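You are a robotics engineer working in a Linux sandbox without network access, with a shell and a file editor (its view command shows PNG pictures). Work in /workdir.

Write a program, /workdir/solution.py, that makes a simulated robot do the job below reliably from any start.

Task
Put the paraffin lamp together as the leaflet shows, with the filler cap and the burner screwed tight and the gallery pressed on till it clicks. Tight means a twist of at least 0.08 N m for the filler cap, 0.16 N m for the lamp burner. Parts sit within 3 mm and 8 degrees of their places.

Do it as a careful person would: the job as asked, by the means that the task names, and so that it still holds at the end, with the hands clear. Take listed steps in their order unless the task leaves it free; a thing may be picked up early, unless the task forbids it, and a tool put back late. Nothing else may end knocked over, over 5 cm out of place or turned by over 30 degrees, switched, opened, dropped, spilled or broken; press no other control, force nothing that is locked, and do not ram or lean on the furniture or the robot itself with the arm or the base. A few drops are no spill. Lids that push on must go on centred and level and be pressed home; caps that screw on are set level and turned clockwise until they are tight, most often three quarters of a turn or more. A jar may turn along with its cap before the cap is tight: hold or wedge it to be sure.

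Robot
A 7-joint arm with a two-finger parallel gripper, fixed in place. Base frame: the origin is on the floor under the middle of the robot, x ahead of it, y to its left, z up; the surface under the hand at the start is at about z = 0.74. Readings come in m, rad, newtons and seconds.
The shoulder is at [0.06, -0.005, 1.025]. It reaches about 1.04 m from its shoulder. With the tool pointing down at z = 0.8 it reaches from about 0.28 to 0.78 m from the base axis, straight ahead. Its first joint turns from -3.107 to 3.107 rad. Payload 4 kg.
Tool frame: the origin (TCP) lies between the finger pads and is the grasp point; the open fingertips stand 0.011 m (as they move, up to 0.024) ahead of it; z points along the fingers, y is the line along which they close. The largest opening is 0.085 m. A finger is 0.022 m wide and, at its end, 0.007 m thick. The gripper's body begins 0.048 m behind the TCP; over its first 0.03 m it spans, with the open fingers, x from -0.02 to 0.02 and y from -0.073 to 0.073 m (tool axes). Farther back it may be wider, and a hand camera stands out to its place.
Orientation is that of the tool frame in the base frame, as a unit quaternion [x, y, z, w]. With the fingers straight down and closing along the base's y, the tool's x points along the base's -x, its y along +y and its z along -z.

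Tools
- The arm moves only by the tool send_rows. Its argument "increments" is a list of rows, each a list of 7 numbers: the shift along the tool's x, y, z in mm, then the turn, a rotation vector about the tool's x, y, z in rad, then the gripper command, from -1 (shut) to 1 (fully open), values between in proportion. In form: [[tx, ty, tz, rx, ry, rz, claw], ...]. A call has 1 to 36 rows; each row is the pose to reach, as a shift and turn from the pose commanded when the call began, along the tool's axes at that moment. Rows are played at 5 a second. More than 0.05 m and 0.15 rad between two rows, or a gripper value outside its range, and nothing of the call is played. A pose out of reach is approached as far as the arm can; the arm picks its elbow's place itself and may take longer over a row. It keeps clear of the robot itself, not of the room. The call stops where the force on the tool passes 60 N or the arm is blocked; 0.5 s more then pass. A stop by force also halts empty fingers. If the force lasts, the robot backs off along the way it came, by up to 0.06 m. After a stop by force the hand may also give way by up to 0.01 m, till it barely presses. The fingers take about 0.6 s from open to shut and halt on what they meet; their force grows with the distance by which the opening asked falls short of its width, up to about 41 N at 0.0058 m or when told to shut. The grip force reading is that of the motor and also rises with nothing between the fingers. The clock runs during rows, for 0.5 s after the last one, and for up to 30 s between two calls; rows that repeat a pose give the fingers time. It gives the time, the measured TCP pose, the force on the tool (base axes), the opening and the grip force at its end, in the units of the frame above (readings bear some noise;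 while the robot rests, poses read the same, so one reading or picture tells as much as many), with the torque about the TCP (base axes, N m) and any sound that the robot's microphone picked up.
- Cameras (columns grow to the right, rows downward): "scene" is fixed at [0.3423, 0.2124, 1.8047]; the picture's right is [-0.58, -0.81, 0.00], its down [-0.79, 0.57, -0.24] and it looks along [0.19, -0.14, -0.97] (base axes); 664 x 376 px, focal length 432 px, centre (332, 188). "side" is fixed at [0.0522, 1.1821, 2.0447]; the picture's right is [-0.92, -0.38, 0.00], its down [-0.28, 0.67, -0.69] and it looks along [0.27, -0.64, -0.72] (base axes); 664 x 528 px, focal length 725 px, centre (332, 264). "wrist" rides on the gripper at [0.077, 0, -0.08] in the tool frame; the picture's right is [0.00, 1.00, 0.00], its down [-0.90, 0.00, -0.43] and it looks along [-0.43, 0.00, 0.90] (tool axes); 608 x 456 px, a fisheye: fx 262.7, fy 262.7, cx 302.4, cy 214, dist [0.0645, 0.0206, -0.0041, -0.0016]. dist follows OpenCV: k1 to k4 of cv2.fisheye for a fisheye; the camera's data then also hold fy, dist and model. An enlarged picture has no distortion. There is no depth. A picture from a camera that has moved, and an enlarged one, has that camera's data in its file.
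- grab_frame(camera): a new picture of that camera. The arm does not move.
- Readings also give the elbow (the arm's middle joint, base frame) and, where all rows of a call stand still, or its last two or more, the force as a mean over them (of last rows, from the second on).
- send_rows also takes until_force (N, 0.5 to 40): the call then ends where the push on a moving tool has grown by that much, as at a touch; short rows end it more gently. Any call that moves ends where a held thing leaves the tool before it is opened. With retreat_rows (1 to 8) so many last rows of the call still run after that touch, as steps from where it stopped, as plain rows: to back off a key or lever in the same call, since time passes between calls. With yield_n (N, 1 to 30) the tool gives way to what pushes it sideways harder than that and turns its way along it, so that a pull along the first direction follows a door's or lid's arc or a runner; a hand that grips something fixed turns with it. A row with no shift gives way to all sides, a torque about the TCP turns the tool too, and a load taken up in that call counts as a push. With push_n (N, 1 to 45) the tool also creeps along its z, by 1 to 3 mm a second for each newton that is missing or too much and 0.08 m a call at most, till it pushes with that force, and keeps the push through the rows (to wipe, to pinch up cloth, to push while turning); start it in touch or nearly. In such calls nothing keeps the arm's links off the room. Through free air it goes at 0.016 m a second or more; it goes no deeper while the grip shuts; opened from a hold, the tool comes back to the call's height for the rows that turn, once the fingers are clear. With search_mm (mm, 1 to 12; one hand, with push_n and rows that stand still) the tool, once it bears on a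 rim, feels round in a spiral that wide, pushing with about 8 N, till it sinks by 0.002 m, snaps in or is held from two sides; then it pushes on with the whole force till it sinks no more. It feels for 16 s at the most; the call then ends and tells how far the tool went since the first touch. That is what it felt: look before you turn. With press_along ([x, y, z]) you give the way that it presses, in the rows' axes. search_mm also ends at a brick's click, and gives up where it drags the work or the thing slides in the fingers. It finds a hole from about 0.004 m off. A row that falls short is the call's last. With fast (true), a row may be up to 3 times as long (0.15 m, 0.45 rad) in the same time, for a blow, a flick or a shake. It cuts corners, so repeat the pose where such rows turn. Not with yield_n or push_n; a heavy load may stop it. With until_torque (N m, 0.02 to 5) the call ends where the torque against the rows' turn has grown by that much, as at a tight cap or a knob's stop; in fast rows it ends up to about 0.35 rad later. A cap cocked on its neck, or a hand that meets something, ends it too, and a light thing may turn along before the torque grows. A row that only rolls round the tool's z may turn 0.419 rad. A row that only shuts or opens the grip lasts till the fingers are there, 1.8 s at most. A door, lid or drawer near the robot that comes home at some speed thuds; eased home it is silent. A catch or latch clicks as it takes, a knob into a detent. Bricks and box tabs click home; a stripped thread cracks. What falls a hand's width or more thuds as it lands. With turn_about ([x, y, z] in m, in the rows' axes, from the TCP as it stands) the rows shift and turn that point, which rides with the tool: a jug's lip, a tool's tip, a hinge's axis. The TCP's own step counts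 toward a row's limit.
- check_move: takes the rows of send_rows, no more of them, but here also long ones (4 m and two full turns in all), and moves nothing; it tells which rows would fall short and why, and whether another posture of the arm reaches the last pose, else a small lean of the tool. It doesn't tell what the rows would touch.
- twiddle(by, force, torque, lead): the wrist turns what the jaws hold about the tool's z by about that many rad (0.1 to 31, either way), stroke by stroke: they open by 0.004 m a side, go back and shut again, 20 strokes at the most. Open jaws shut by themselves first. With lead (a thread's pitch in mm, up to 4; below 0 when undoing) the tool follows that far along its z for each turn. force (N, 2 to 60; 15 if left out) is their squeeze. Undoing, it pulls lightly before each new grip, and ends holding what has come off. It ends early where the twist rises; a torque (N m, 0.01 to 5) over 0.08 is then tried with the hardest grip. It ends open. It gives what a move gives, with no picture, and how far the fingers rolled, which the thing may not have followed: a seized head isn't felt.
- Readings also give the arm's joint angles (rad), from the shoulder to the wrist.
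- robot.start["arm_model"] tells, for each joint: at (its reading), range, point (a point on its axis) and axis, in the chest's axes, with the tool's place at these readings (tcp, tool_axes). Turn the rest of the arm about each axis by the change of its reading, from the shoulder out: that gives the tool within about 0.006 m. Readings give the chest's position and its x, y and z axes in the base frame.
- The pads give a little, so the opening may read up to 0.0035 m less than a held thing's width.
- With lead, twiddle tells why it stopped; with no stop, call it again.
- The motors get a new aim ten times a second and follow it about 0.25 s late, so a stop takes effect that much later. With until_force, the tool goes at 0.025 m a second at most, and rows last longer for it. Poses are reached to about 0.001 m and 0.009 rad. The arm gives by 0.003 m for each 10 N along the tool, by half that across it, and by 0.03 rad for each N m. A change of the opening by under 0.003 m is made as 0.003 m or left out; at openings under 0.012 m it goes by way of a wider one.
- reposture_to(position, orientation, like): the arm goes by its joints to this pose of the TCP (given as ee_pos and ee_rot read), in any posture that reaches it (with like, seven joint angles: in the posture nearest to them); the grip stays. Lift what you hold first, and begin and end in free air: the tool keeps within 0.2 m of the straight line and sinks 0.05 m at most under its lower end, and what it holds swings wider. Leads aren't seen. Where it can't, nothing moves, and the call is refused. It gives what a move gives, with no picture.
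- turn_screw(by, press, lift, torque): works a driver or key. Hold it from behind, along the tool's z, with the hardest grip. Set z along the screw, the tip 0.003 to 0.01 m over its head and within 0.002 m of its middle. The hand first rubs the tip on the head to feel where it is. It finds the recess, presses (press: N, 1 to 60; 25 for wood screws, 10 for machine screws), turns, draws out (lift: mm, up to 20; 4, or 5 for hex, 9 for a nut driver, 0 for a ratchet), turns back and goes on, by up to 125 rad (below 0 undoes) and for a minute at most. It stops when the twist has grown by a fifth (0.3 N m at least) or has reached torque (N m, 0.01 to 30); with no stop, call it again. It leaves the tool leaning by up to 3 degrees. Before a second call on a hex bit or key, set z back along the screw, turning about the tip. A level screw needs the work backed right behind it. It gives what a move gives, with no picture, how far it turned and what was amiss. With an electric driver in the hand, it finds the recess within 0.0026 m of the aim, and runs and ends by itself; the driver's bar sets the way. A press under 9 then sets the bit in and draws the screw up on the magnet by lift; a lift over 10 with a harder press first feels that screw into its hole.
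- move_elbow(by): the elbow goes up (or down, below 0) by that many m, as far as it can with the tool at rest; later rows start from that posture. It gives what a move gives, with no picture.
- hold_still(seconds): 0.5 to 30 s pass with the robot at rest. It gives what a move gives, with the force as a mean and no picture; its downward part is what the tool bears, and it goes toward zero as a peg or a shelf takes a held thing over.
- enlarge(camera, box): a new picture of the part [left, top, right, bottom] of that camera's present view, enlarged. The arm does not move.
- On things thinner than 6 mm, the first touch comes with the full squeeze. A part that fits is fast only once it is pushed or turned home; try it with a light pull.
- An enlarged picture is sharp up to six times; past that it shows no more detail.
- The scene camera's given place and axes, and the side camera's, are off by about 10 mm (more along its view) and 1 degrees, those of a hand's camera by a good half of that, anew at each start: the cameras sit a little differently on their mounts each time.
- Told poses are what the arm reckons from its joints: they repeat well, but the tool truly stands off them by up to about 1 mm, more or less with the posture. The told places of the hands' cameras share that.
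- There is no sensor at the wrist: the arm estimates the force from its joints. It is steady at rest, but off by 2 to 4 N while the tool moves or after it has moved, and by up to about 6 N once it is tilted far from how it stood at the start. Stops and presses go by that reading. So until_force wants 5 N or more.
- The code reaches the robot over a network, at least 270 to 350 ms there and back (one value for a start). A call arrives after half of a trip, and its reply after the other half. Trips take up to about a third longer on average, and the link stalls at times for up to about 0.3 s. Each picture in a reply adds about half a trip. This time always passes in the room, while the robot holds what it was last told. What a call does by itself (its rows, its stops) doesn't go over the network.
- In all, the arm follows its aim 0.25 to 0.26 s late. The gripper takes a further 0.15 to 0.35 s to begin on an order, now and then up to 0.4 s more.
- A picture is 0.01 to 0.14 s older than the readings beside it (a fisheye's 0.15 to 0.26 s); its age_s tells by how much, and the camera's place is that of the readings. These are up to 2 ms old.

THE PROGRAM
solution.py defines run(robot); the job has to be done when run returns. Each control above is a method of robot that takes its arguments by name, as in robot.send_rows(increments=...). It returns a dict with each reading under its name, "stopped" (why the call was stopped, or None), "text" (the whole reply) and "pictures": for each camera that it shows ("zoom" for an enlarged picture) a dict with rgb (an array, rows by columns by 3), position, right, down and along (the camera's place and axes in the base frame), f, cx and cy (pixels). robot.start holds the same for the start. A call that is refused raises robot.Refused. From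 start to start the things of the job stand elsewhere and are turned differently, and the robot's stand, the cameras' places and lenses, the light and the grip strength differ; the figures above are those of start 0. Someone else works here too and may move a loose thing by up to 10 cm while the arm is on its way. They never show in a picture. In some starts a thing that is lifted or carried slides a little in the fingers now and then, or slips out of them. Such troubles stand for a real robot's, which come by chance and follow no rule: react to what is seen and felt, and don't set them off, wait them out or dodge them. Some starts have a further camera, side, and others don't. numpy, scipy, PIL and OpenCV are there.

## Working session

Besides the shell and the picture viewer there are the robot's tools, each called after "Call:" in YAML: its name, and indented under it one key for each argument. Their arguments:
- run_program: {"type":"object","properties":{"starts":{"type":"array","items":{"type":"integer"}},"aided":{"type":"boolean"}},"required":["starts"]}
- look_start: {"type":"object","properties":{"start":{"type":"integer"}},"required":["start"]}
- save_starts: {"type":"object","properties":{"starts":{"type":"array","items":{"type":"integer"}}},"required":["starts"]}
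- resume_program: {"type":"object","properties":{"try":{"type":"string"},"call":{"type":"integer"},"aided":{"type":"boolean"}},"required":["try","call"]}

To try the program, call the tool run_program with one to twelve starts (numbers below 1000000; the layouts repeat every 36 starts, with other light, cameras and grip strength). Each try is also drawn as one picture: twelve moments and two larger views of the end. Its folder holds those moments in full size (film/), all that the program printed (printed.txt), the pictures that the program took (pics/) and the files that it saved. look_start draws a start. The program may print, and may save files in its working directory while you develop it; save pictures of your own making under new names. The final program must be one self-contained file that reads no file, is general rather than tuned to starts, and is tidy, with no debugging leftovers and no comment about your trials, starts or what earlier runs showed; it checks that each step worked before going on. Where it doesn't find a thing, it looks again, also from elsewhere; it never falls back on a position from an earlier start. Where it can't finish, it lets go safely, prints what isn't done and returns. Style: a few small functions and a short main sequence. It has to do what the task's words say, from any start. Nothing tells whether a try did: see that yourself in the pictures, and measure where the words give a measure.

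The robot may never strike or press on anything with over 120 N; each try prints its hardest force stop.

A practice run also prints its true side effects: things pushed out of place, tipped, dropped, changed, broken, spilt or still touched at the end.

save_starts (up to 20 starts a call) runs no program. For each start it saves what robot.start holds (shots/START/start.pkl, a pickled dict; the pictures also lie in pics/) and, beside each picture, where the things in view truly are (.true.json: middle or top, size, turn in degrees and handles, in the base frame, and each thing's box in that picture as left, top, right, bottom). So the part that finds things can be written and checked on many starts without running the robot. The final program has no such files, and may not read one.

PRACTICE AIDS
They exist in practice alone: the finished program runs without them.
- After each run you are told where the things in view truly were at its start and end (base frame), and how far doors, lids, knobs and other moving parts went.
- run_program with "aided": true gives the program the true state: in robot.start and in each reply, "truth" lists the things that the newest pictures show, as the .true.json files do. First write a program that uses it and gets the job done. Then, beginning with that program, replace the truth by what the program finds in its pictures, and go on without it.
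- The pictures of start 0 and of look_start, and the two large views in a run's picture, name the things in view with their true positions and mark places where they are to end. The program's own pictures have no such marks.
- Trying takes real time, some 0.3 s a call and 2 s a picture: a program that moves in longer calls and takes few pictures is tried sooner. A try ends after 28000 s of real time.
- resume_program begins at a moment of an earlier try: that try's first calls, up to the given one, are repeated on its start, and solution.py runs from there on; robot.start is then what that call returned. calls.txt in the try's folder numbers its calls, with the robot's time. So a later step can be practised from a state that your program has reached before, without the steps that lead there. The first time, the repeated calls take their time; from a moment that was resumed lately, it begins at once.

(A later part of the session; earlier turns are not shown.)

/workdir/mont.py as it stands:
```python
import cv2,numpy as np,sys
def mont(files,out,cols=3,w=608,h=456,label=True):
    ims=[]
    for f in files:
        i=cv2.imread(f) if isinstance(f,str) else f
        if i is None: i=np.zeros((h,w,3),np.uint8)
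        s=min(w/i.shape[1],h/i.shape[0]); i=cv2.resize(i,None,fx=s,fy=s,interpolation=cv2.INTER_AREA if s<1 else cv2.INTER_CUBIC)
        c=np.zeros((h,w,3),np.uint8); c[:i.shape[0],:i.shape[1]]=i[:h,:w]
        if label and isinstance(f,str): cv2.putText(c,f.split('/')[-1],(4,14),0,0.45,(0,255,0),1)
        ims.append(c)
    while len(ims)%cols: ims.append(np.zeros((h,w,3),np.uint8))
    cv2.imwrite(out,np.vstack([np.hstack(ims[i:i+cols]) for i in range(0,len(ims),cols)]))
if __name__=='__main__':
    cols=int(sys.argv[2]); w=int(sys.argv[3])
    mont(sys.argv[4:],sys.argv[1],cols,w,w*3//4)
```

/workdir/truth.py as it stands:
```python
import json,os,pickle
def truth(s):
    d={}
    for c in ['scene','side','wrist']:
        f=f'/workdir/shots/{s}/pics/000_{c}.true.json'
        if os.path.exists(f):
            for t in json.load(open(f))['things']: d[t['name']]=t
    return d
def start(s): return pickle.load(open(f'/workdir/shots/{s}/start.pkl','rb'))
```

```bash
cd /workdir && wc -l dev/main.py && cat dev/main.py | sed -n 1,330p
```

```text
760 dev/main.py
"""Assemble the paraffin lamp, guided by the wrist camera.

Every part is a solid of revolution, so its pose is found by laying its rims and silhouette over
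the edges in a picture. Part sizes are in mm, everything else in m and rad.
"""
from dataclasses import dataclass, field
from itertools import product

import cv2
import numpy as np
from scipy.optimize import least_squares, minimize
from scipy.spatial.transform import Rotation
import pickle, time, sys  #DBG
np.set_printoptions(precision=2, suppress=True, linewidth=200)  #DBG
LOG = open('log.txt', 'w')  #DBG
def log(*a): print(*[round(x, 2) if isinstance(x, float) else x for x in a], file=LOG, flush=True)  #DBG

MM = 1e-3
UP = np.array([0, 0, 1.0])
TABLE = 0.74
SHOULDER = np.array([0.06, 0, 1.025])
WRIST_REACH, WRIST_TO_TCP = 0.695, 0.31
OPEN = 0.085
LENS = np.array([0.077, 0, -0.08])
LENS_AXES = np.array([[0, 1, 0], [-0.902, 0, -0.432], [-0.432, 0, 0.902]])
SURE = 0.42
PITCH = 2.5


@dataclass(eq=False)
class Part:
    name: str
    profile: list
    marks: list
    width: float = 0
    depth: float = 0
    seat: float = 0
    loose: float = 0
    torque: float = 0
    lean: float = 0

    def __post_init__(self):
        self.profile = np.array(self.profile, float)
        self.radius, self.height = self.profile.max(0) * MM
        self.width, self.depth, self.seat, self.loose = np.array([self.width, self.depth, self.seat, self.loose]) * MM
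        section = cv2.fillPoly(np.zeros((1400, 800), np.uint8), [np.int32(self.profile * 10 + [0, 10])], 1)
        self.section = cv2.erode(section, np.ones((5, 5)))


FOUNT = Part("fount", [(0, 0), (60, 0), (69.8, 43), (69.6, 67.5), (61.3, 73), (61.3, 75.7), (16.7, 76), (16.8, 87.3), (15.8, 88), (13.5, 88), (13.5, 76), (6.9, 76), (6.9, 127.8), (5.8, 129), (3.9, 129), (3.9, 90), (0, 90)], [(61.3, 72), (69.6, 64)])
NECK = Part("filler neck", [(4.9, 76), (7.25, 76), (7.25, 84.8), (6.25, 86), (4.9, 86)], [])
CAP = Part("filler cap", [(0, 0), (11.8, 0), (11.7, 12.2), (9.5, 13.8), (5.5, 14.7), (0, 15)], [(11.8, 9)], 24, 10, 77, 4.5, 0.08)
WICK = Part("wick sleeve", [(7.6, 0), (11.4, 0), (11.4, 30), (11.2, 30), (11.2, 53.8), (10, 55), (7.6, 55)], [(7.6, 55), (11.3, 54)], 23, 18, 76)
BURNER = Part("lamp burner", [(17, 0), (21.4, 0), (21.4, 16.3), (26.1, 16.3), (26, 28.2), (15, 28.2), (15, 48.8), (14, 50), (12.1, 50), (12.1, 12), (17, 12)], [(12.1, 50), (15, 49), (26, 29)], 30, 16, 76.5, 5.8, 0.16)
SPREADER = Part("flame spreader", [(0, 0), (2.3, 0), (2.5, 17), (7, 17), (7.2, 34.2), (9.9, 34.2), (9.9, 36.1), (0, 36.1)], [(9.9, 39.8)], 20, 10, 110.5)
RING = Part("shade ring", [(15.6, 0), (56, 0), (56.7, 11), (54.4, 11), (53.4, 9.8), (53.2, 3.7), (46.7, 3.7), (46.7, 0), (21.8, 0), (21.8, 11.8), (15.6, 11.8)], [(15.6, 12), (21.8, 12), (56.7, 11), (46.7, 3.7)], 43.6, 7.5, 105)
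GALLERY = Part("chimney gallery", [(15.8, 0), (25.9, 0), (25.9, 20), (23.9, 20), (22.1, 18.1), (22.1, 5), (15.5, 5)], [(25.9, 20), (15.5, 5), (22.5, 19)], 52, 13, 116.5, 1.6)
CHIMNEY = Part("glass chimney", [(19, 0), (21, 0), (21, 22), (25.5, 38), (25.5, 47), (18, 68), (18, 130), (15.8, 130), (15.8, 68), (23, 47), (23, 38), (19, 22)], [(18, 130), (15.8, 130)], 36, 30, 121.5)
SHADE = Part("white lamp shade", [(49, 0), (52, 0), (56.5, 28), (49.5, 50), (28.8, 75), (28.8, 85.5), (25.5, 85.8), (26, 73.2), (47, 49), (53.5, 28)], [(25.6, 85.5), (56.5, 28)], 57, 11, 108, lean=0.8)
SMOKE = Part("smoke cap", [(0, 0), (14, 0), (14, 9.4), (19.8, 9.4), (19.8, 21.9), (21.6, 21.9), (21.9, 22.8), (17, 26.5), (9, 29), (0, 30)], [(21.9, 22.8)], 43, 17, 243)
PARTS = [CAP, WICK, BURNER, SPREADER, RING, GALLERY, CHIMNEY, SHADE, SMOKE]


# ---------------------------------------------------------------- geometry

def unit(v):
    return v / np.linalg.norm(v, axis=-1, keepdims=True)


def heading(yaw):
    return np.array([np.cos(yaw), np.sin(yaw), 0])


def azimuth(p, origin=SHOULDER):
    return np.arctan2(p[1] - origin[1], p[0] - origin[0])


def level(p, z):
    return np.r_[p[:2], z]


def apart(p, q):
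    return np.linalg.norm((p - q)[..., :2], axis=-1)


def tool_axes(yaw, lean):
    """Fingers down and the camera toward `yaw`, then tipped that way by `lean`."""
    return Rotation.from_euler("yz", [-lean, yaw]).as_matrix() @ np.diag([1.0, -1, -1])


def fingertip(width):
    """How far the fingertips stand ahead of the TCP at this opening."""
    return np.sqrt(0.0568 ** 2 - (width / 2 - 0.00544) ** 2) - 0.03203


@dataclass(eq=False)
class Body:
    """A part in a pose: the middle of its foot, and axes whose z runs up through it."""
    part: Part
    foot: np.ndarray
    axes: np.ndarray = field(default_factory=lambda: np.eye(3))

    @property
    def top(self):
        return self.foot + self.axes[:, 2] * self.part.height

    def moved(self, shift, turn=np.eye(3)):
        return Body(self.part, shift + turn @ self.foot, turn @ self.axes)

    def hull(self, margin):
        rims = [(r * MM + margin) * heading(a) + UP * z * MM for r, z in self.part.profile for a in np.arange(12) * np.pi / 6]
        return self.foot + np.array(rims) @ self.axes.T

    def contains(self, points):
        x, y, z = np.moveaxis(np.float32((points - self.foot) @ self.axes * 1e4), -1, 0)
        return cv2.remap(self.part.section, np.hypot(x, y), z + 10, cv2.INTER_NEAREST) > 0

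    def edges(self, eye):
        """Short strokes (pairs of points) along the sharp rims and the silhouette, seen from `eye`."""
        x, y, height = (eye - self.foot) @ self.axes / MM
        distance, corners = np.hypot(x, y), self.part.profile
        sides = np.roll(corners, -1, 0) - corners
        normals = unit(sides[:, ::-1] * [1, -1])
        spacing, strokes = 0.7 + corners.max() / 60, []
        for (r, z), side, before, after in zip(corners, sides, np.roll(normals, 1, 0), normals):
            a = np.linspace(0, 2 * np.pi, int(2 * np.pi * r / spacing), endpoint=False)
            first, second = (n[0] * (distance * np.cos(a) - r) + n[1] * (height - z) > 0 for n in (before, after))
            strokes += [[(r, z, t), (r, z, t + 0.01)] for t in a[(first != second) | first & (before @ after < 0.8)]]
            graze = (r - after[1] * (height - z) / after[0]) / distance if after[0] > 0.01 else 1
            if abs(graze) < 1:
                along = np.arange(0.3, np.hypot(*side), spacing) / np.hypot(*side)
                strokes += [[(*((r, z) + t * side), way * np.arccos(graze)) for t in (u, u + 0.01)] for u in along for way in (-1, 1)]
        r, z, a = np.moveaxis(np.array(strokes), -1, 0)
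        a = a + np.arctan2(y, x)
        return self.foot + np.stack([r * np.cos(a), r * np.sin(a), z], -1) @ self.axes.T * MM


# ---------------------------------------------------------------- vision

def edge_field(rgb, blur):
    """Edge strength, as a vector at twice the edge's angle so that its polarity drops out."""
    img = cv2.GaussianBlur(rgb.astype(np.float32), (0, 0), blur)
    gx, gy = cv2.Sobel(img, -1, 1, 0) / 8, cv2.Sobel(img, -1, 0, 1) / 8
    xx, yy, xy = (gx * gx).sum(2), (gy * gy).sum(2), (gx * gy).sum(2)
    return np.dstack([xx - yy, 2 * xy]) / (xx + yy + 1)[..., None] ** 0.75


def sample(img, pixels):
    return cv2.remap(img, np.float32(pixels), None, cv2.INTER_LINEAR)


class View:
    """A wrist picture, with the hand's pose and opening when it was taken."""

    def __init__(self, picture, arm):
        self.picture, self.p, self.R, self.width = picture, arm.p, arm.R, arm.width
        self.size = np.array(picture["rgb"].shape[1::-1])
        self.edges = edge_field(picture["rgb"], 1.0)
        self.correct(arm.trim)

    def correct(self, trim):
        self.eye = self.p + self.R @ (LENS + trim[:3])
        self.axes = Rotation.from_rotvec(trim[3:]).as_matrix() @ LENS_AXES @ self.R.T

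    def pixels(self, points):
        d, lens = (points - self.eye) @ self.axes.T, self.picture
        if "dist" in lens:
            r = np.hypot(d[..., 0], d[..., 1]) + 1e-9
            t = np.arctan2(r, d[..., 2])
            scale = t * np.polyval([*lens["dist"][::-1], 1], t * t) / r
        else:
            scale = 1 / np.maximum(d[..., 2], MM)
        return d[..., :2] * scale[..., None] * lens["f"] + [lens["cx"], lens["cy"]]

    def in_hand(self, points):
        x, y, z = np.moveaxis((points - self.p) @ self.R, -1, 0)
        y, z = abs(y) - self.width / 2, z - fingertip(self.width)
        finger = (abs(x) < 0.0115) & (z < MM) & (y > -0.3 * MM) & (y < 0.009 - z / 3)
        return finger | (abs(x) < 0.02) & (z < -0.042) & (y < 0.04) & ((y > -0.01) | (z < -0.062))

    def outline(self, bodies, others=()):
        """The strokes of `bodies` that nothing hides, and their directions in the picture."""
        strokes = np.concatenate([body.edges(self.eye) for body in bodies])
        rays = self.eye - strokes[:, :1]
        rays = strokes[:, :1] + unit(rays) * np.arange(0.6 * MM, np.linalg.norm(rays, axis=2).min(), 0.8 * MM)[:, None]
        hidden = np.any([self.in_hand(rays)] + [body.contains(rays) for body in [*bodies, *others]], (0, 2))
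        pixels = self.pixels(strokes)
        shown = ~hidden & (pixels[:, 0] > 0).all(1) & (pixels[:, 0] < self.size).all(1)
        a, b = unit(pixels[shown, 1] - pixels[shown, 0]).T
        return strokes[shown, 0], np.stack([b * b - a * a, -2 * a * b], 1)

    def rim_map(self, rims, grid, cell):
        """For each grid point, how well level circles (radius, height) about it lie on edges."""
        total = 0
        for r, z in rims:
            e = edge_field(sample(self.picture["rgb"], self.pixels(grid + UP * z * MM)), 0.7)
            n = int(r * MM / cell) + 2
            y, x = np.mgrid[-n:n + 1, -n:n + 1]
            ring, a = np.maximum(0, 1 - abs(np.hypot(x, y) - r * MM / cell)), 2 * np.arctan2(y, x)
            total += (cv2.filter2D(e[..., 0], -1, ring * np.cos(a)) + cv2.filter2D(e[..., 1], -1, ring * np.sin(a))) / ring.sum()
        return total / len(rims)


def match(views, bodies, reach, others=(), step=0.9, play=np.inf):
    """Shift and tilt `bodies` as one till their outline lies on the pictures' edges.

    `reach` is how far to search along the first body's x, y and z (mm) and about its x and y
    (degrees); 0 keeps that fixed. A change as large as `play` (same units) halves a pose's merit.
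    Gives the first body's new pose and the share of the outline seen.
    """
    body = bodies[0]
    lever = max(body.part.height, body.part.radius)
    scale = np.r_[1, 1, 1, [np.radians(lever / MM)] * 2]
    reach, play = reach * scale, play * scale
    free, limit = np.eye(5)[reach > 0], np.maximum(reach[reach > 0] + 1, 3)
    outlines = [(view, *view.outline(bodies, others)) for view in views]
    outlines = [o for o in outlines if len(o[1]) > 20]
    if not outlines:
        return body, 0

    def motion(x):
        x = x @ free * MM
        turn = Rotation.from_rotvec(x[:, 3:] / lever @ body.axes.T[:2]).as_matrix()
        return body.top + x[:, :3] @ body.axes.T - turn @ body.top, turn

    def support(x, fields, count, most=np.inf):
        (shift, turn), total = motion(x), 0
        for (view, points, ways), edges in zip(outlines, fields):
            some = np.s_[::1 + len(points) // count]
            pixels = view.pixels(points[some] @ turn.transpose(0, 2, 1) + shift[:, None])
            total += (sample(edges, pixels) * ways[some]).sum(2).clip(-most, most).mean(1)
        return total / len(outlines)

    def merit(x, fields, count):
        return support(x, fields, count) / (1 + ((x @ free / play) ** 2).sum(1))

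    def polish(x):
        simplex = np.vstack([x, x + 0.3 * np.eye(len(x))])
        return minimize(lambda x: -merit(x[None], sharp, 900)[0], x, method="Nelder-Mead", bounds=np.c_[-limit, limit], options=dict(initial_simplex=simplex, xatol=0.02, fatol=0.002))

    sharp = [view.edges for view, *_ in outlines]
    soft = [cv2.GaussianBlur(v.edges, (0, 0), 0.4 * step * MM * v.picture["f"] / np.linalg.norm(body.top - v.eye)) for v, *_ in outlines]
    grid = np.array(list(product(*[np.arange(-(r // step), r // step + 1) * step for r in reach[reach > 0]])))
    scores = np.concatenate([merit(batch, soft, 200) for batch in np.array_split(grid, 1 + len(grid) // 1000)])
    best = min((polish(x) for x in (grid[scores.argmax()], 0 * grid[0])), key=lambda result: result.fun)
    shift, turn = motion(best.x[None])
    return body.moved(shift[0], turn[0]), support(best.x[None], sharp, 900, 3)[0] / 3


def table_map(views, rims, grid, cell):
    """Rim support over the whole table, each view counting where it looks steeply down."""
    total = weights = 0
    for view in views:
        coarse = grid[::4, ::4] + UP * rims[0][1] * MM
        u, v = np.moveaxis(view.pixels(coarse), -1, 0)
        weight = np.exp(-(apart(coarse, view.eye) / 0.25) ** 2) * (12 < v) * (v < 262) * (abs(u - 304) < 270)
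        weight = cv2.resize(weight, grid.shape[1::-1])
        weight *= weight > 0.15
        x, y, w, h = cv2.boundingRect(np.uint8(weight > 0))
        box, score = np.s_[max(0, y - 50):y + h + 50, max(0, x - 50):x + w + 50], np.zeros_like(weight)
        score[box] = view.rim_map(rims, grid[box], cell)
        total, weights = total + weight * score, weights + weight
    return total / (weights + 0.3)


def spot(views, part, table, taken):
    """The likeliest place where `part` stands, away from the `taken` (centre, radius) circles."""
    cell = 1.4 * MM
    x, y = np.meshgrid(np.arange(0.26, 1.04, cell), np.arange(-0.7, 0.7, cell))
    grid = np.dstack([x, y, 0 * x + table + 3 * MM])
    score, found = table_map(views, part.marks, grid, cell), []
    for centre, radius in taken:
        score[apart(grid, centre) < radius] = 0
    for _ in range(12 if part is CHIMNEY else 4):
        body = Body(part, grid.reshape(-1, 3)[score.argmax()])
        nearest = sorted(views, key=lambda view: np.linalg.norm(view.pixels(body.top) - (304, 150)))[:3]
        match_, seen = match(nearest, [body], (2, 2, 3, 0, 0))
        found.append((match_, seen + score.max() / 6))
        score[apart(grid, body.foot) < 0.015] = 0
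    log('  spot', part.name, max(found, key=lambda f: f[1])[0].foot * 1e3, np.array([f[1] for f in found]))  #DBG
    return max(found, key=lambda f: f[1])[0]


# ---------------------------------------------------------------- arm

def overreach(p, yaw, lean):
    return np.linalg.norm(p - WRIST_TO_TCP * tool_axes(yaw, lean)[:, 2] - SHOULDER) - WRIST_REACH


def within_reach(p, yaw, lean):
    while overreach(p, yaw, lean) > 0.015:
        p = p - 0.005 * heading(azimuth(p))
    return p


def opening(part):
    return part.width + 0.014


def grasp_point(body, yaw, lean):
    part, R = body.part, tool_axes(yaw, lean)
    edge = 0.0077 * min(1, lean / 0.8)
    return body.top + UP * ((0.011 - edge) * np.sin(lean) - part.depth) + edge * R[:, 0] - fingertip(part.width) * R[:, 2]


def clearance(p, R, width, bodies):
    """The least gap between the hand, taken as a set of balls, and the bodies, taken as posts."""
    half, tip = width / 2 / MM, fingertip(width) / MM
    fingers = [(0, s * y, z, r) for s in (-1, 1) for y, z, r in ((half + 2, tip - 12, 12), (half + 18, tip - 50, 16), (half / 2 + 32, -55, 20))]
    balls = np.array(fingers + [(0, 0, -70, 24), (0, 0, -110, 45), (0, 0, -170, 50), (0, 0, -240, 50), (82, 0, -92, 24), (55, 0, -150, 45), (-48, 0, -120, 24)]) * MM
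    centres = p + balls[:, :3] @ R.T
    posts = [(b.foot + b.axes[:, 2] * z * MM, r * MM) for b in bodies for r, z in b.part.profile]
    return min((np.hypot(np.maximum(0, apart(centres, top) - r), np.maximum(0, centres[:, 2] - top[2])) - balls[:, 3]).min() for top, r in posts)


def choose_pose(body, leans, others):
    """The yaw and lean for holding `body` that keep clear of the `others` and within reach."""
    def merit(pose):
        p = grasp_point(body, *pose)
        gap = clearance(p, tool_axes(*pose), opening(body.part), others)
        strain = max(0, overreach(p, *pose), overreach(p + UP * 0.05, *pose))
        return min(gap, 0.02) / 0.01 - strain / 0.004 - 0.2 * abs(pose[0] - azimuth(body.foot)) - pose[1]

    return max(product(azimuth(body.foot) + np.arange(-2.4, 2.41, 0.2), leans), key=merit)


class Arm:
    """Moves and pictures in the base frame. Rows count from the commanded pose, kept in `aim`."""

    def __init__(self, robot):
```

```bash
cd /workdir && cat dev/main.py | sed -n 330,800p
```

```text
    def __init__(self, robot):
        self.robot, self.claw, self.trim = robot, 1.0, np.zeros(6)
        self.read(robot.start)
        self.n = 0  #DBG

    def read(self, reply, aim=None):
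        self.p, self.R = np.array(reply["ee_pos"]), Rotation.from_quat(reply["ee_rot"]).as_matrix()
        self.width, self.stopped = reply["grip_width"], reply["stopped"]
        self.last = reply  #DBG
        if 'heard' in reply['text']: log('  HEARD', [l for l in reply['text'].splitlines() if 'heard' in l])  #DBG
        if aim is None or self.stopped or np.linalg.norm(aim[0] - self.p) > 4 * MM:
            self.aim = self.p, self.R
        else:
            drift = Rotation.from_matrix(aim[1].T @ self.R).as_rotvec()
            self.aim = aim[0] + 0.1 * (self.p - aim[0]), aim[1] @ Rotation.from_rotvec(0.1 * drift).as_matrix()
        if aim is None or self.stopped:
            turn = np.arctan2(self.R[0, 1], -self.R[1, 1]) - azimuth(self.p)
            self.yaw = azimuth(self.p) + (turn + np.pi) % (2 * np.pi) - np.pi
            self.lean = np.arctan2(self.R[2, 0], -self.R[2, 2])
        return reply

    def move(self, p, yaw=None, lean=None, step=0.04, **how):
        """Go straight to a pose; false if the robot stopped on the way."""
        start = np.r_[self.aim[0], self.yaw, self.lean]
        goal = np.r_[p, self.yaw if yaw is None else yaw, self.lean if lean is None else lean]
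        count = int(np.ceil(max(1, np.linalg.norm((goal - start)[:3]) / step, np.linalg.norm((goal - start)[3:]) / 0.12)))
        path = np.linspace(start, goal, count + 1)[1:]
        for first in range(0, count, 24):
            (origin, axes), rows = self.aim, []
            for pose in path[first:first + 24]:
                turn = Rotation.from_matrix(axes.T @ tool_axes(*pose[3:])).as_rotvec()
                rows.append([*(axes.T @ (pose[:3] - origin) / MM).tolist(), *turn.tolist(), self.claw])
            self.yaw, self.lean = pose[3:]
            self.read(self.robot.send_rows(increments=rows, **how), (pose[:3], tool_axes(*pose[3:])))
            log('   move', p * 1e3, goal[3:], 'err', (self.p - p) * 1e3, 'rot', Rotation.from_matrix(self.R @ tool_axes(*pose[3:]).T).as_rotvec() * 1e3, 'F', self.last['ft_force'], 'q', np.array(self.last['joint angles']), 'w', self.width * 1e3, (self.stopped or '')[:150], how or '')  #DBG
            if self.stopped:
                return False
        return True

    def approach(self, p):
        """Move till something is touched; a stop is tried once more, as the force reading is noisy."""
        return self.move(p, until_force=10) or self.move(p, until_force=10)

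    def rise(self, z):
        for _ in range(3):
            if self.p[2] < z - 0.004:
                self.move(within_reach(level(self.aim[0], z), self.yaw, self.lean))

    def stroke(self, steps, **how):
        """Play rows that only advance (mm) and roll along the fingers."""
        rows = [[0, 0, advance, 0, 0, roll, self.claw] for advance, roll in steps]
        return self.read(self.robot.send_rows(increments=rows, **how), None if how else self.aim)

    def jaws(self, width):
        self.claw = float(np.clip(2 * width / OPEN - 1, -1, 1))
        self.stroke([(0, 0)])
        log('   jaws', width * 1e3, self.width * 1e3, self.last['finger_force'], self.last['ft_force'])  #DBG

    def twiddle(self, angle):
        """One clockwise stroke on a thread; gives the angle that the fingers rolled."""
        reply = self.read(self.robot.twiddle(by=angle, force=20, torque=0.16, lead=PITCH))
        self.claw = min(1, 2 * self.width / OPEN - 1)
        return reply["fingers rolled"]

    def unfold(self, p, yaw, lean):
        """Go to a pose by the joints, into the posture with the elbow up."""
        R = tool_axes(yaw, lean)
        turn = azimuth(p - WRIST_TO_TCP * R[:, 2])
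        self.read(self.robot.reposture_to(position=p.tolist(), orientation=Rotation.from_matrix(R).as_quat().tolist(), like=[turn, 0.7, 0, 1.3, 0, 1.1 - lean, yaw - turn]))

    def look(self, bodies=(), margin=0.0):
        """Settle and take a wrist picture, enlarged round `bodies` if any are given."""
        self.read(self.robot.hold_still(seconds=0.5), self.aim)
        if bodies:
            whole = View(self.robot.start["pictures"]["wrist"], self)
            pixels = whole.pixels(np.concatenate([body.hull(margin) for body in bodies]))
            middle = np.clip((pixels.min(0) + pixels.max(0)) / 2, 20, whole.size - 20)
            half = np.clip(np.ptp(pixels, axis=0).max() / 2 + 6, 38, 220)
            box = np.r_[np.maximum(middle - half, 0), np.minimum(middle + half, whole.size)]
            reply = self.robot.enlarge(camera="wrist", box=box.tolist())
        else:
            reply = self.robot.grab_frame(camera="wrist")
        picture = reply["pictures"]["zoom" if bodies else "wrist"]
        self.truth = reply.get('truth')  #DBG
        self.n += 1; name = f'{self.n:03d}_{sys._getframe(1).f_code.co_name}_{bodies[0].part.name if bodies else ""}'.replace(' ', '_')  #DBG
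        pickle.dump(dict(pic={k: v for k, v in picture.items() if k != 'rgb'}, p=self.p, R=self.R, trim=self.trim, truth=self.truth, w=self.width, yaw=self.yaw, lean=self.lean, bodies=[(b.part.name, b.foot, b.axes) for b in bodies]), open(name + '.pkl', 'wb'))  #DBG
        cv2.imwrite(name + '.png', picture['rgb'][..., ::-1])  #DBG
        return View(picture, self)


def things(tr):  #DBG
    return {t['name'].replace('green lamp ', ''): t for t in (tr['things'] if isinstance(tr, dict) else tr or [])}  #DBG
def tr(arm, part):  #DBG
    t = things(arm.truth).get(part.name)  #DBG
    return f"| true {t['centre']} foot {t['foot_top_z'][0]} yaw {t['yaw']} tilt {t['tilt']}" if t else ''  #DBG
# ---------------------------------------------------------------- the job

class Job:
    """What is known of the table: the lamp, the parts fitted, those still loose and the one held."""

    def __init__(self, robot):
        self.arm = Arm(robot)
        self.lamp, self.filler = UP * TABLE, np.zeros(3)
        self.fitted, self.loose, self.held = [], {}, None
        self.misses = {part: [] for part in [FOUNT, *PARTS]}

    def home(self, part, rise=0.0):
        return Body(part, self.lamp + (self.filler if part is CAP else 0) + UP * (part.seat + rise))

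    def built(self):
        return [self.home(part) for part in [FOUNT, *self.fitted]]

    def top(self):
        return max(body.top[2] for body in self.built())

    def others(self, part):
        return self.built() + [body for body in self.loose.values() if body and body.part is not part]

    def carried(self):
        return [self.held.moved(self.arm.p, self.arm.R)] if self.held else []

    def headroom(self, lean):
        """The height at which the hand, with what it holds, passes over everything."""
        hang = max([0.03] + [-(tool_axes(0, l) @ self.held.foot)[2] for l in (lean, self.arm.lean) if self.held])
        return max(self.top(), self.lamp[2] + 0.135) + hang + 0.012

    def travel(self, p, yaw, lean):
        """Go up, across above everything, and down."""
        arm, z = self.arm, self.headroom(lean)
        arm.rise(z)
        arm.move(within_reach(level(p, max(z, p[2])), yaw, lean), yaw, lean)
        if p[2] < z - 0.002 and not arm.stopped:
            arm.approach(p)

    # ------------------------------------------------------------ finding things

    def survey(self):
        views = []
        for radius, lean, turns in ((0.50, 0.25, (-0.8, -0.4, 0, 0.4, 0.8)), (0.68, 0.55, (0.68, 0.34, 0, -0.34, -0.68))):
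            for yaw in turns:
                self.travel(level(SHOULDER, max(1.08, self.headroom(lean))) + radius * heading(yaw), yaw, lean)
                views.append(self.arm.look())
        return views

    def spot_parts(self, views):
        for view in views:
            view.correct(self.arm.trim)
        taken = [(self.lamp, FOUNT.radius + 0.011)]
        for part in (SHADE, RING, BURNER, SMOKE, GALLERY, WICK, SPREADER, CAP, CHIMNEY):
            if part not in self.fitted:
                self.loose[part] = spot(views, part, self.lamp[2], taken + self.misses[part])
                taken.append((self.loose[part].foot, part.radius + 0.011))

    def calibrate(self, fount):
        """Look at the fount from all round to learn its place and how the camera sits on the hand."""
        arm, yaw, top = self.arm, azimuth(fount.foot), fount.foot + UP * 0.19
        out, side = heading(yaw), heading(yaw + np.pi / 2)
        poses = [(top + UP * 0.06 - 0.04 * out, 0, 0), (top, 1.9, 0), (top, 0, 0), (top, -1.9, 0), (top - 0.077 * out + 0.05 * side, 0, 0), (top - 0.077 * out - 0.05 * side, 0, 0), (top - 0.05 * out, 0, 0.7)]
        views, seen = [], []
        for p, turn, lean in poses:
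            self.travel(p, yaw + turn, lean)
            view = arm.look([fount], 0.02)
            fount, score = match([view], [fount], (16, 16, 12, 0, 0), step=1.5)
            log('cal', fount.foot * 1e3, score)  #DBG
            if score < SURE:
                return False
            views.append(view)
            seen.append(view.axes @ (fount.foot + UP * 0.085 - view.eye))

        def misfit(x):
            for view in views:
                view.correct(x[:6])
            gaps = [view.eye + ray @ view.axes - UP * 0.085 - x[6:] for view, ray in zip(views, seen)]
            return np.r_[np.ravel(gaps) / (0.3 * MM), x[:3] / 0.006, x[3:6] / 0.012]

        x = least_squares(misfit, np.r_[arm.trim, fount.foot], x_scale=0.01, loss="soft_l1").x
        log('trim', x * 1e3, 'res', abs(misfit(x)[:-6].reshape(-1, 3).T * .3).max(1), tr(arm, FOUNT))  #DBG
        if abs(misfit(x)).max() > 6:
            return False
        arm.trim, self.lamp = x[:6], x[6:]
        return self.find_filler(views[0])

    def find_filler(self, view):
        spots = self.lamp + 0.048 * np.array([heading(a) for a in np.arange(0, 2 * np.pi, 0.12)])
        neck, score = max((match([view], [Body(NECK, p)], (3, 3, 0, 0, 0), self.carried()) for p in spots), key=lambda f: f[1])
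        self.filler = neck.foot - self.lamp
        log('  neck', self.filler * 1e3, score)  #DBG
        return score > SURE

    def find_all(self):
        for _ in range(3):
            views = self.survey()
            fount = spot(views, FOUNT, TABLE, self.misses[FOUNT])
            if self.calibrate(fount):
                self.spot_parts(views)
                return True
            self.misses[FOUNT].append((fount.foot, 0.01))
        return False

    def find_lamp(self):
        """Measure the lamp's place anew; if it isn't there, search the table for it."""
        view = self.arm.look(self.built(), 0.01)
        fount, score = match([view], self.built(), (10, 10, 0, 0, 0), self.carried())
        log('  lamp', (fount.foot - self.lamp) * 1e3, score, tr(self.arm, FOUNT))  #DBG
        if score < SURE:
            widest = self.home(SHADE if SHADE in self.fitted else FOUNT)
            self.lamp = level(spot(self.survey(), widest.part, widest.foot[2], []).foot, self.lamp[2])
            log('  RELOCATED', self.lamp * 1e3)  #DBG
            return False
        self.lamp = fount.foot
        return bool(self.fitted) or self.find_filler(view)

    def sits(self, want, slack):
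        """Look, from up to three sides, whether a part stands upright where it is wanted."""
        arm, part, views = self.arm, want.part, []
        for side in (0, 0.035, -0.07):
            if side:
                self.travel(arm.aim[0] + side * heading(arm.yaw + np.pi / 2) + UP * 0.02, arm.yaw, arm.lean)
            views.append(arm.look([want], 0.012))
            body, score = match(views, [want], (5, 5, 7, 0.1, 0.1), self.built())
            log('  sits', (body.foot - want.foot) * 1e3, 'top', (body.top - want.top) * 1e3, 'tilt', np.degrees(np.arccos(min(1, body.axes[2, 2]))), score, tr(arm, part), tr(arm, FOUNT))  #DBG
            self.loose[part] = Body(part, body.top - UP * part.height) if score > SURE else None
            off = body.foot - want.foot
            if score > SURE and np.hypot(*off[:2]) < slack and abs(off[2]) < 2 * MM and body.axes[2, 2] > np.cos(0.07):
                return True
        log('  UNSEATED')  #DBG
        return False

    # ------------------------------------------------------------ handling parts

    def pick(self, part):
        """Close in on a loose part by three looks, grip it and lift it."""
        arm, body = self.arm, self.loose.pop(part)
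        above = Body(part, level(self.home(part).foot, self.top() + 0.015))
        leans = [l for l in np.arange(part.lean, 1.15, 0.1) if overreach(grasp_point(above, azimuth(above.foot), l), azimuth(above.foot), l) < 0.01]
        yaw, lean = choose_pose(body, leans or [1.1], self.others(part))
        log('  pose', yaw - azimuth(body.foot), lean, 'gap', clearance(grasp_point(body, yaw, lean), tool_axes(yaw, lean), opening(part), self.others(part)) * 1e3)  #DBG
        over = body.top + UP * 0.16 - tool_axes(yaw, lean) @ LENS
        self.travel(within_reach(level(over, max(over[2], self.lamp[2] + 0.18)), yaw, lean), yaw, lean)
        views, expected = [arm.look([body], 0.015)], body.foot
        body, score = match(views, [body], (14, 14, 3, 0, 0), self.built())
        log('  over', body.foot * 1e3, score, tr(arm, part))  #DBG
        if score < SURE:
            self.misses[part].append((expected, 0.01))
            return False
        arm.jaws(opening(part))
        hover = grasp_point(body, yaw, lean) + UP * (part.depth + 0.015)
        arm.move(within_reach(level(hover, arm.aim[0][2]), yaw, lean))
        arm.approach(hover)
        views.append(arm.look([body], 0.008))
        foot = match(views, [body], (4, 4, 6, 0, 0), self.built())[0].foot
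        body, score = match(views[1:], [Body(part, level(foot, max(foot[2], self.lamp[2])))], (3, 3, 0, 0, 0), self.built())
        log('  hover', body.foot * 1e3, score)  #DBG
        if score < SURE:
            return False
        arm.approach(grasp_point(body, yaw, lean))
        body, score = match([arm.look([body], 0.005)], [body], (3, 3, 0, 0, 0), self.built())
        log('  last', body.foot * 1e3, score, 'y', ((body.top - arm.p) @ arm.R)[1] * 1e3, tr(arm, part))  #DBG
        if score < SURE or arm.p[2] > grasp_point(body, yaw, lean)[2] + 0.003:
            log('  NOGRASP', (arm.p - grasp_point(body, yaw, lean)) * 1e3)  #DBG
            return False
        arm.jaws(0)
        if abs(arm.width + MM - part.width) > 3 * MM:
            log('  BADWIDTH', arm.width * 1e3)  #DBG
            return False
        self.loose[part] = body
        self.held = Body(part, body.foot - arm.p, tool_axes(yaw, 0) * [1, -1, -1]).moved(np.zeros(3), arm.R.T)
        arm.move(arm.aim[0] + UP * 0.035)
        return True

    def check_hold(self):
        """Measure how the part sits in the fingers now; false if it has slipped out."""
        arm, part = self.arm, self.held.part
        view = arm.look(self.carried(), 0.011)
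        if arm.width < part.width - 5 * MM:
            log('  LOST', arm.width * 1e3, tr(arm, part))  #DBG
            self.held = None
            del self.loose[part]
            return False
        body, score = match([view], self.carried(), (7, 0.1, 10, 0.1, 12), self.built(), step=1.1)
        was = self.held  #DBG
        if score > SURE:
            self.held = body.moved(-arm.p).moved(np.zeros(3), arm.R.T)
        log('  hold', 'top', self.held.top * 1e3, 'd', (self.held.top - was.top) * 1e3, 'tilt', np.degrees(self.held.axes[:, 2] - was.axes[:, 2]), score, 'w', arm.width * 1e3, tr(arm, part))  #DBG
        return True

    def holding_pose(self, foot, yaw):
        """The hand's pose that stands the held part upright on `foot`."""
        lean = np.arctan2(self.held.axes[0, 2], -self.held.axes[2, 2])
        return foot - tool_axes(yaw, lean) @ self.held.foot, yaw, lean

    def lower(self, foot):
        """Feel the held part down onto `foot`; false if it came to rest higher up, or is gone."""
        arm, yaw = self.arm, self.arm.yaw
        if arm.move(*self.holding_pose(foot + UP * 0.003, yaw), step=0.0025, until_force=7):
            arm.move(*self.holding_pose(foot - UP * 0.003, yaw), step=0.0006, until_force=6)
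        log('  LOWER', (self.carried()[0].foot - foot) * 1e3, bool(arm.stopped))  #DBG
        return self.check_hold() and self.carried()[0].foot[2] < foot[2] + 3 * MM

    def let_go(self):
        arm, part = self.arm, self.held.part
        self.loose[part], self.held = self.carried()[0], None
        arm.jaws(opening(part))
        arm.rise(arm.p[2] + (0.08 if part is SHADE else part.depth + 0.02))

    def put_back(self):
        """Set what is held down where it was taken from."""
        if self.held:
            place = self.loose[self.held.part]
            yaw = choose_pose(place, [max(0, self.arm.lean)], self.others(place.part))[0]
            self.travel(*self.holding_pose(place.foot + UP * 0.04, yaw))
            self.lower(place.foot)
            log('  PUTBACK')  #DBG
        if self.held:
            self.let_go()

    def seat_for(self, part):
        """Where the part's foot has to go; the smoke cap follows the chimney's own top."""
        foot = self.home(part, part.loose).foot
        if part is SMOKE:
            glass = self.home(CHIMNEY)
            glass, score = match([self.arm.look([glass], 0.005)], [glass], (4, 4, 0, 0.1, 0.1), [self.home(SHADE), *self.carried()])
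            log('  chimney top', (glass.top - self.home(CHIMNEY).top) * 1e3, score, tr(self.arm, CHIMNEY))  #DBG
            if score > SURE:
                return level(glass.top, foot[2])
        return foot

    def insert(self, part):
        """Carry the held part to the lamp and set it in its place, a little aside if it catches."""
        for nudge in ((0, 0), (0, 0), (1.2, 0), (-1.2, 0), (0, 1.2), (0, -1.2)):
            goal = self.home(part, part.loose)
            yaw = choose_pose(goal, [max(0, self.arm.lean)], self.others(part))[0] if part is CAP else azimuth(goal.foot)
            back = 0 if part is SHADE else part.radius + 0.04
            self.travel(*self.holding_pose(level(goal.foot, self.top() + 0.012) - back * heading(yaw), yaw))
            if self.check_hold() and self.find_lamp():
                seat = self.seat_for(part)
                foot = seat + np.r_[nudge, 0] * MM
                self.arm.move(*self.holding_pose(level(foot, self.top() + 0.012), yaw))
                if self.lower(foot):
                    self.let_go()
                    return self.sits(Body(part, seat), 3 * MM)
                log('  BLOCKED')  #DBG
            if not self.held:
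                break
        return False

    def screw(self, part):
        """Turn the part down its thread and tighten it; false if the thread never took."""
        arm, body = self.arm, self.loose[part]
        yaw, swing = azimuth(body.foot), 1.0
        if part is CAP:
            yaw, swing = yaw + (azimuth(body.foot, self.lamp) - yaw + np.pi / 2) % np.pi - np.pi / 2, 0.7
        p = grasp_point(Body(part, level(body.foot, self.home(part, part.loose).foot[2])), yaw, 0)
        self.travel(p + UP * 0.02, yaw + swing, 0)
        sunk, stops = 0, 0
        while stops < 3 and sunk < part.loose + 1.5 * PITCH * MM:
            arm.move(p - UP * min(sunk, part.loose), yaw + swing, 0)
            sunk += max(0.1, arm.twiddle(2 * swing)) / (2 * np.pi) * PITCH * MM
            log('  TWIDDLE', sunk / PITCH / MM * 2 * np.pi, 'yaw', arm.yaw - yaw, 'err', (arm.p - p) * 1e3, arm.stopped)  #DBG
            if arm.stopped:
                stops += 3 if sunk > part.loose else 1
        if stops:
            arm.move(p - UP * min(sunk, part.loose), yaw + swing / 2, 0)
            arm.jaws(0)
            # Pressing down keeps the fount from turning along.
            arm.stroke([(0, 0.03 * max(0, row - 4)) for row in range(22)], push_n=8, until_torque=2 * part.torque)
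            log('  tighten', yaw + swing / 2 - arm.yaw, 'err', (arm.p - p) * 1e3, arm.last['moment'], arm.last['ft_force'], (arm.stopped or '')[:60])  #DBG
        arm.jaws(opening(part))
        arm.rise(arm.p[2] + part.depth + 0.02)
        return stops > 0

    def press(self, part):
        """Push the part's rim with both fingertips till it clicks; the arm's give sets the force."""
        arm = self.arm
        for depth in (21, 24, 27):
            touch = self.loose[part].top + UP * fingertip(0.04)
            self.travel(touch + UP * 0.02, azimuth(touch), 0)
            arm.jaws(0.04)
            arm.approach(touch + UP * 0.002)
            reply = arm.stroke([(depth * share, 0) for share in (0.25, 0.5, 0.75, 1, 1, 1, 0.5, 0)])
            log('  PRESS', depth, (arm.p - touch) * 1e3, arm.width * 1e3, (arm.stopped or '')[:60])  #DBG
            arm.rise(touch[2] + 0.02)
            arm.jaws(opening(part))
            if "snap" in reply["text"]:
                return True
            if not self.sits(self.home(part, part.loose), 4 * MM):
                break
        return False

    def fit(self, part):
        """Put one part in its place, finding and picking it anew if it was lost on the way."""
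        for _ in range(6):
            if not self.loose.get(part):
                self.arm.jaws(opening(part))
                self.spot_parts(self.survey())
            if self.pick(part) and self.insert(part):
                if not part.loose:
                    return True
                if self.screw(part) if part.torque else self.press(part):
                    return self.sits(self.home(part), 6 * MM)
            self.put_back()
        return False

    def assemble(self):
        for part in PARTS:
            log('==', part.name, self.arm.last['clock'], time.process_time())  #DBG
            if not self.fit(part):
                return
            self.fitted.append(part)
            del self.loose[part]

    def withdraw(self):
        self.put_back()
        self.arm.jaws(OPEN)
        self.arm.rise(self.headroom(0) + 0.02)
        self.arm.move(self.arm.p - 0.08 * heading(azimuth(self.arm.p)) + UP * 0.03)


def run(robot):
    job = Job(robot)
    try:
        job.arm.rise(1.14)
        job.arm.unfold(level(SHOULDER, 1.14) + 0.45 * heading(-0.6), -0.6, 0.2)
        if job.find_all():
            job.assemble()
    except robot.Refused as refusal:
        print("The robot refused a move:", refusal)
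    job.withdraw()
    log('END', job.arm.last['clock'], time.process_time())  #DBG
    missing = [part.name for part in PARTS if part not in job.fitted]
    print("Not done: " + ", ".join(missing) if missing else "The lamp is assembled.")
```

```bash
cd /workdir && ls && ls dev && cat dev/l3.py && cat dev/t5.py && cat dev/sumlog.py && ls tries 2>/dev/null | tail -30
```

```text
dev
mont.py
pics
runs
shots
solution.py
start0
truth.py
v
base0.py
cal0.py
cal1.py
cal2.py
cal3.py
det1.py
e1.py
e2.py
e3.py
e4.py
ends.py
exp_press.py
exp_tw.py
faults.py
fing.py
kin.py
l3.py
lib.py
m2.npy
main.py
main1.py
main2.py
main3.py
main4.py
neck.py
obs.pkl
off.py
prof.py
prof2.py
rz.py
s1.py
s2.py
s3.py
shp.py
slides.py
sumlog.py
t1.py
t2.py
t3.py
t4.py
t5.py
t6.py
trims.pkl
vis0.py
vis1.py
x1.py
x2.py
import os,sys,glob; _c=os.getcwd(); os.chdir('/tmp'); sys.path[:0]=['/workdir/dev','/workdir']
from main import *
import main
os.chdir(_c)
from truth import truth,start
from mont import mont
from types import SimpleNamespace as NS
BY={p.name:p for p in PARTS+[FOUNT,NECK]}
def rec(f):
    f=glob.glob(f if f.startswith('/') else '/workdir/runs/'+f); f=sorted(x for x in f if x.endswith('.pkl'))[0]
    d=pickle.load(open(f,'rb'))
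    if 'rgb' not in d['pic']: d['pic']['rgb']=cv2.imread(f[:-4]+'.png')[...,::-1].copy()
    d['name']=f; return d
def recs(pat): return [rec(f) for f in sorted(glob.glob('/workdir/runs/'+pat+'.pkl'))]
def view_of(d,trim=None): return View(d['pic'],NS(p=d['p'],R=d['R'],width=d.get('w',.085),trim=d['trim'] if trim is None else trim))
def bodies_of(d): return [Body(BY[n],f,a) for n,f,a in d['bodies']]
def draw(v,bodies,others=(),scale=1):
    im=cv2.resize(v.picture['rgb'][...,::-1].copy(),None,fx=scale,fy=scale,interpolation=cv2.INTER_CUBIC)
    if bodies:
      for p in v.pixels(v.outline(bodies,others)[0]): cv2.circle(im,tuple(np.int32((p+.5)*scale*16-8)),16,(255,0,255),-1,cv2.LINE_AA,4)
    return im
def echo(): main.LOG=sys.stdout
import sys; sys.path.insert(0,'/workdir/dev')
from l3 import *
from multiprocessing import Pool
import io
cv2.setNumThreads(1)
def one(run):
    main.LOG=io.StringIO()
    ds=recs(run.split('/')[-1]+'/0[01]*survey*')[:10]; d=recs(run.split('/')[-1]+'/*pick_filler*')[0]
    views=[view_of(x,d['trim']) for x in ds]; T={}
    for x in ds: T.update(things(x['truth']))
    lamp=level(np.array(T['fount']['centre']),.74); taken=[(lamp,.081)]; out=[]
    for P in (SHADE,RING,BURNER): taken.append((np.array(T[P.name]['centre']),P.radius+.011))
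    for P in (SMOKE,GALLERY):
        b=spot(views,P,.74,taken); taken.append((b.foot,P.radius+.011))
        s=sorted([float(x) for x in main.LOG.getvalue().splitlines()[-1].split('[')[2].strip(' ]\n').split()])[::-1]
        out.append(f"{apart(b.foot,np.array(T[P.name]['centre']))*1e3:.0f}mm {s[0]-s[1]:.2f}")
    return run[-7:],out
with Pool(2) as p: print(*p.map(one,sorted(glob.glob('/workdir/runs/02[56]*'))),sep='\n')
import sys,re,glob,numpy as np
def nums(s): return [float(x) for x in re.findall(r'-?\d+\.?\d*(?:e-?\d+)?',s)]
for run in sorted(sum([glob.glob('/workdir/runs/'+a) for a in sys.argv[1:]],[])):
    L=open(run+'/log.txt').read().splitlines(); part=''; out=[]; mins={}; slides=[]; prev=''
    for l in L:
        l=re.sub(r' +',' ',l); h=l.split('|')[0]; k=l.strip().split(' ')[0]
        if l.startswith('=='): part=' '.join(l.split()[1:-2]); continue
        if k in('over','hover','lamp','neck','sits','cal','chimney'): s=nums(h)[-1]
        elif k in('last','hold'): s=nums(h)[-2]
        else: s=None
        if s is not None and s<mins.get(k,(9,))[0]: mins[k]=(s,part.split()[-1][:5] if part else '')
        flag=s is not None and s<.5
        if k=='hold':
            n=nums(h)
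            if np.linalg.norm(n[3:6])>1.5: slides.append(f'{part.split()[-1][:5]}:{np.linalg.norm(n[3:6]):.0f}')
            flag|= np.linalg.norm(n[3:6])>7 or np.linalg.norm(n[6:9])>5
        if k=='sits':
            n=nums(h); flag|= np.linalg.norm(n[0:2])>2.3 or abs(n[2])>1.6 or n[6]>4.5
        if k=='lamp': flag|= np.linalg.norm(nums(h)[:2])>2
        if k=='last': flag|= abs(nums(h)[-1])>1.6
        if k=='pose': flag|= nums(h)[-1]<6
        if k=='move' and 'stopped' in l and 'until_force' not in l: flag=prev!='PRESS'; l=re.sub(r' (q|rot|err|F) \[[^]]*\]','',l)[:110]
        elif k=='move' and 'stopped' not in l and 'until_force' not in l and np.linalg.norm(nums(l)[5:8])>5: flag=True; l=re.sub(r' (rot|F) \[[^]]*\]','',l)
        if k=='HEARD' and 'snap' not in l or flag or k.isupper() and k not in('LOWER','TWIDDLE','PRESS','HEARD','END') or k=='PRESS' and nums(l)[0]>21: out.append(f'  [{part[-7:]}]{l[:170]}')
        if k=='TWIDDLE' and not l.endswith('None'): out.append(f'  [{part[-7:]}] roll {nums(l)[0]} {l[-50:]}') if abs(nums(l)[0]-(12.2 if 'cap' in part else 15.5))>.6 or 'asked' not in l else 0
        if k!='HEARD': prev=k
    lo=sorted(mins.items(),key=lambda x:x[1])[:2]
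    print(run.split('/')[-1],L[-1][:16],open(run+'/printed.txt').read().strip()[-60:],' '.join(f'{k}={v[0]}({v[1]})' for k,v in lo),'slides',*slides); print(*out[:int(__import__("os").environ.get("N",12))],sep='\n') if out else 0
```

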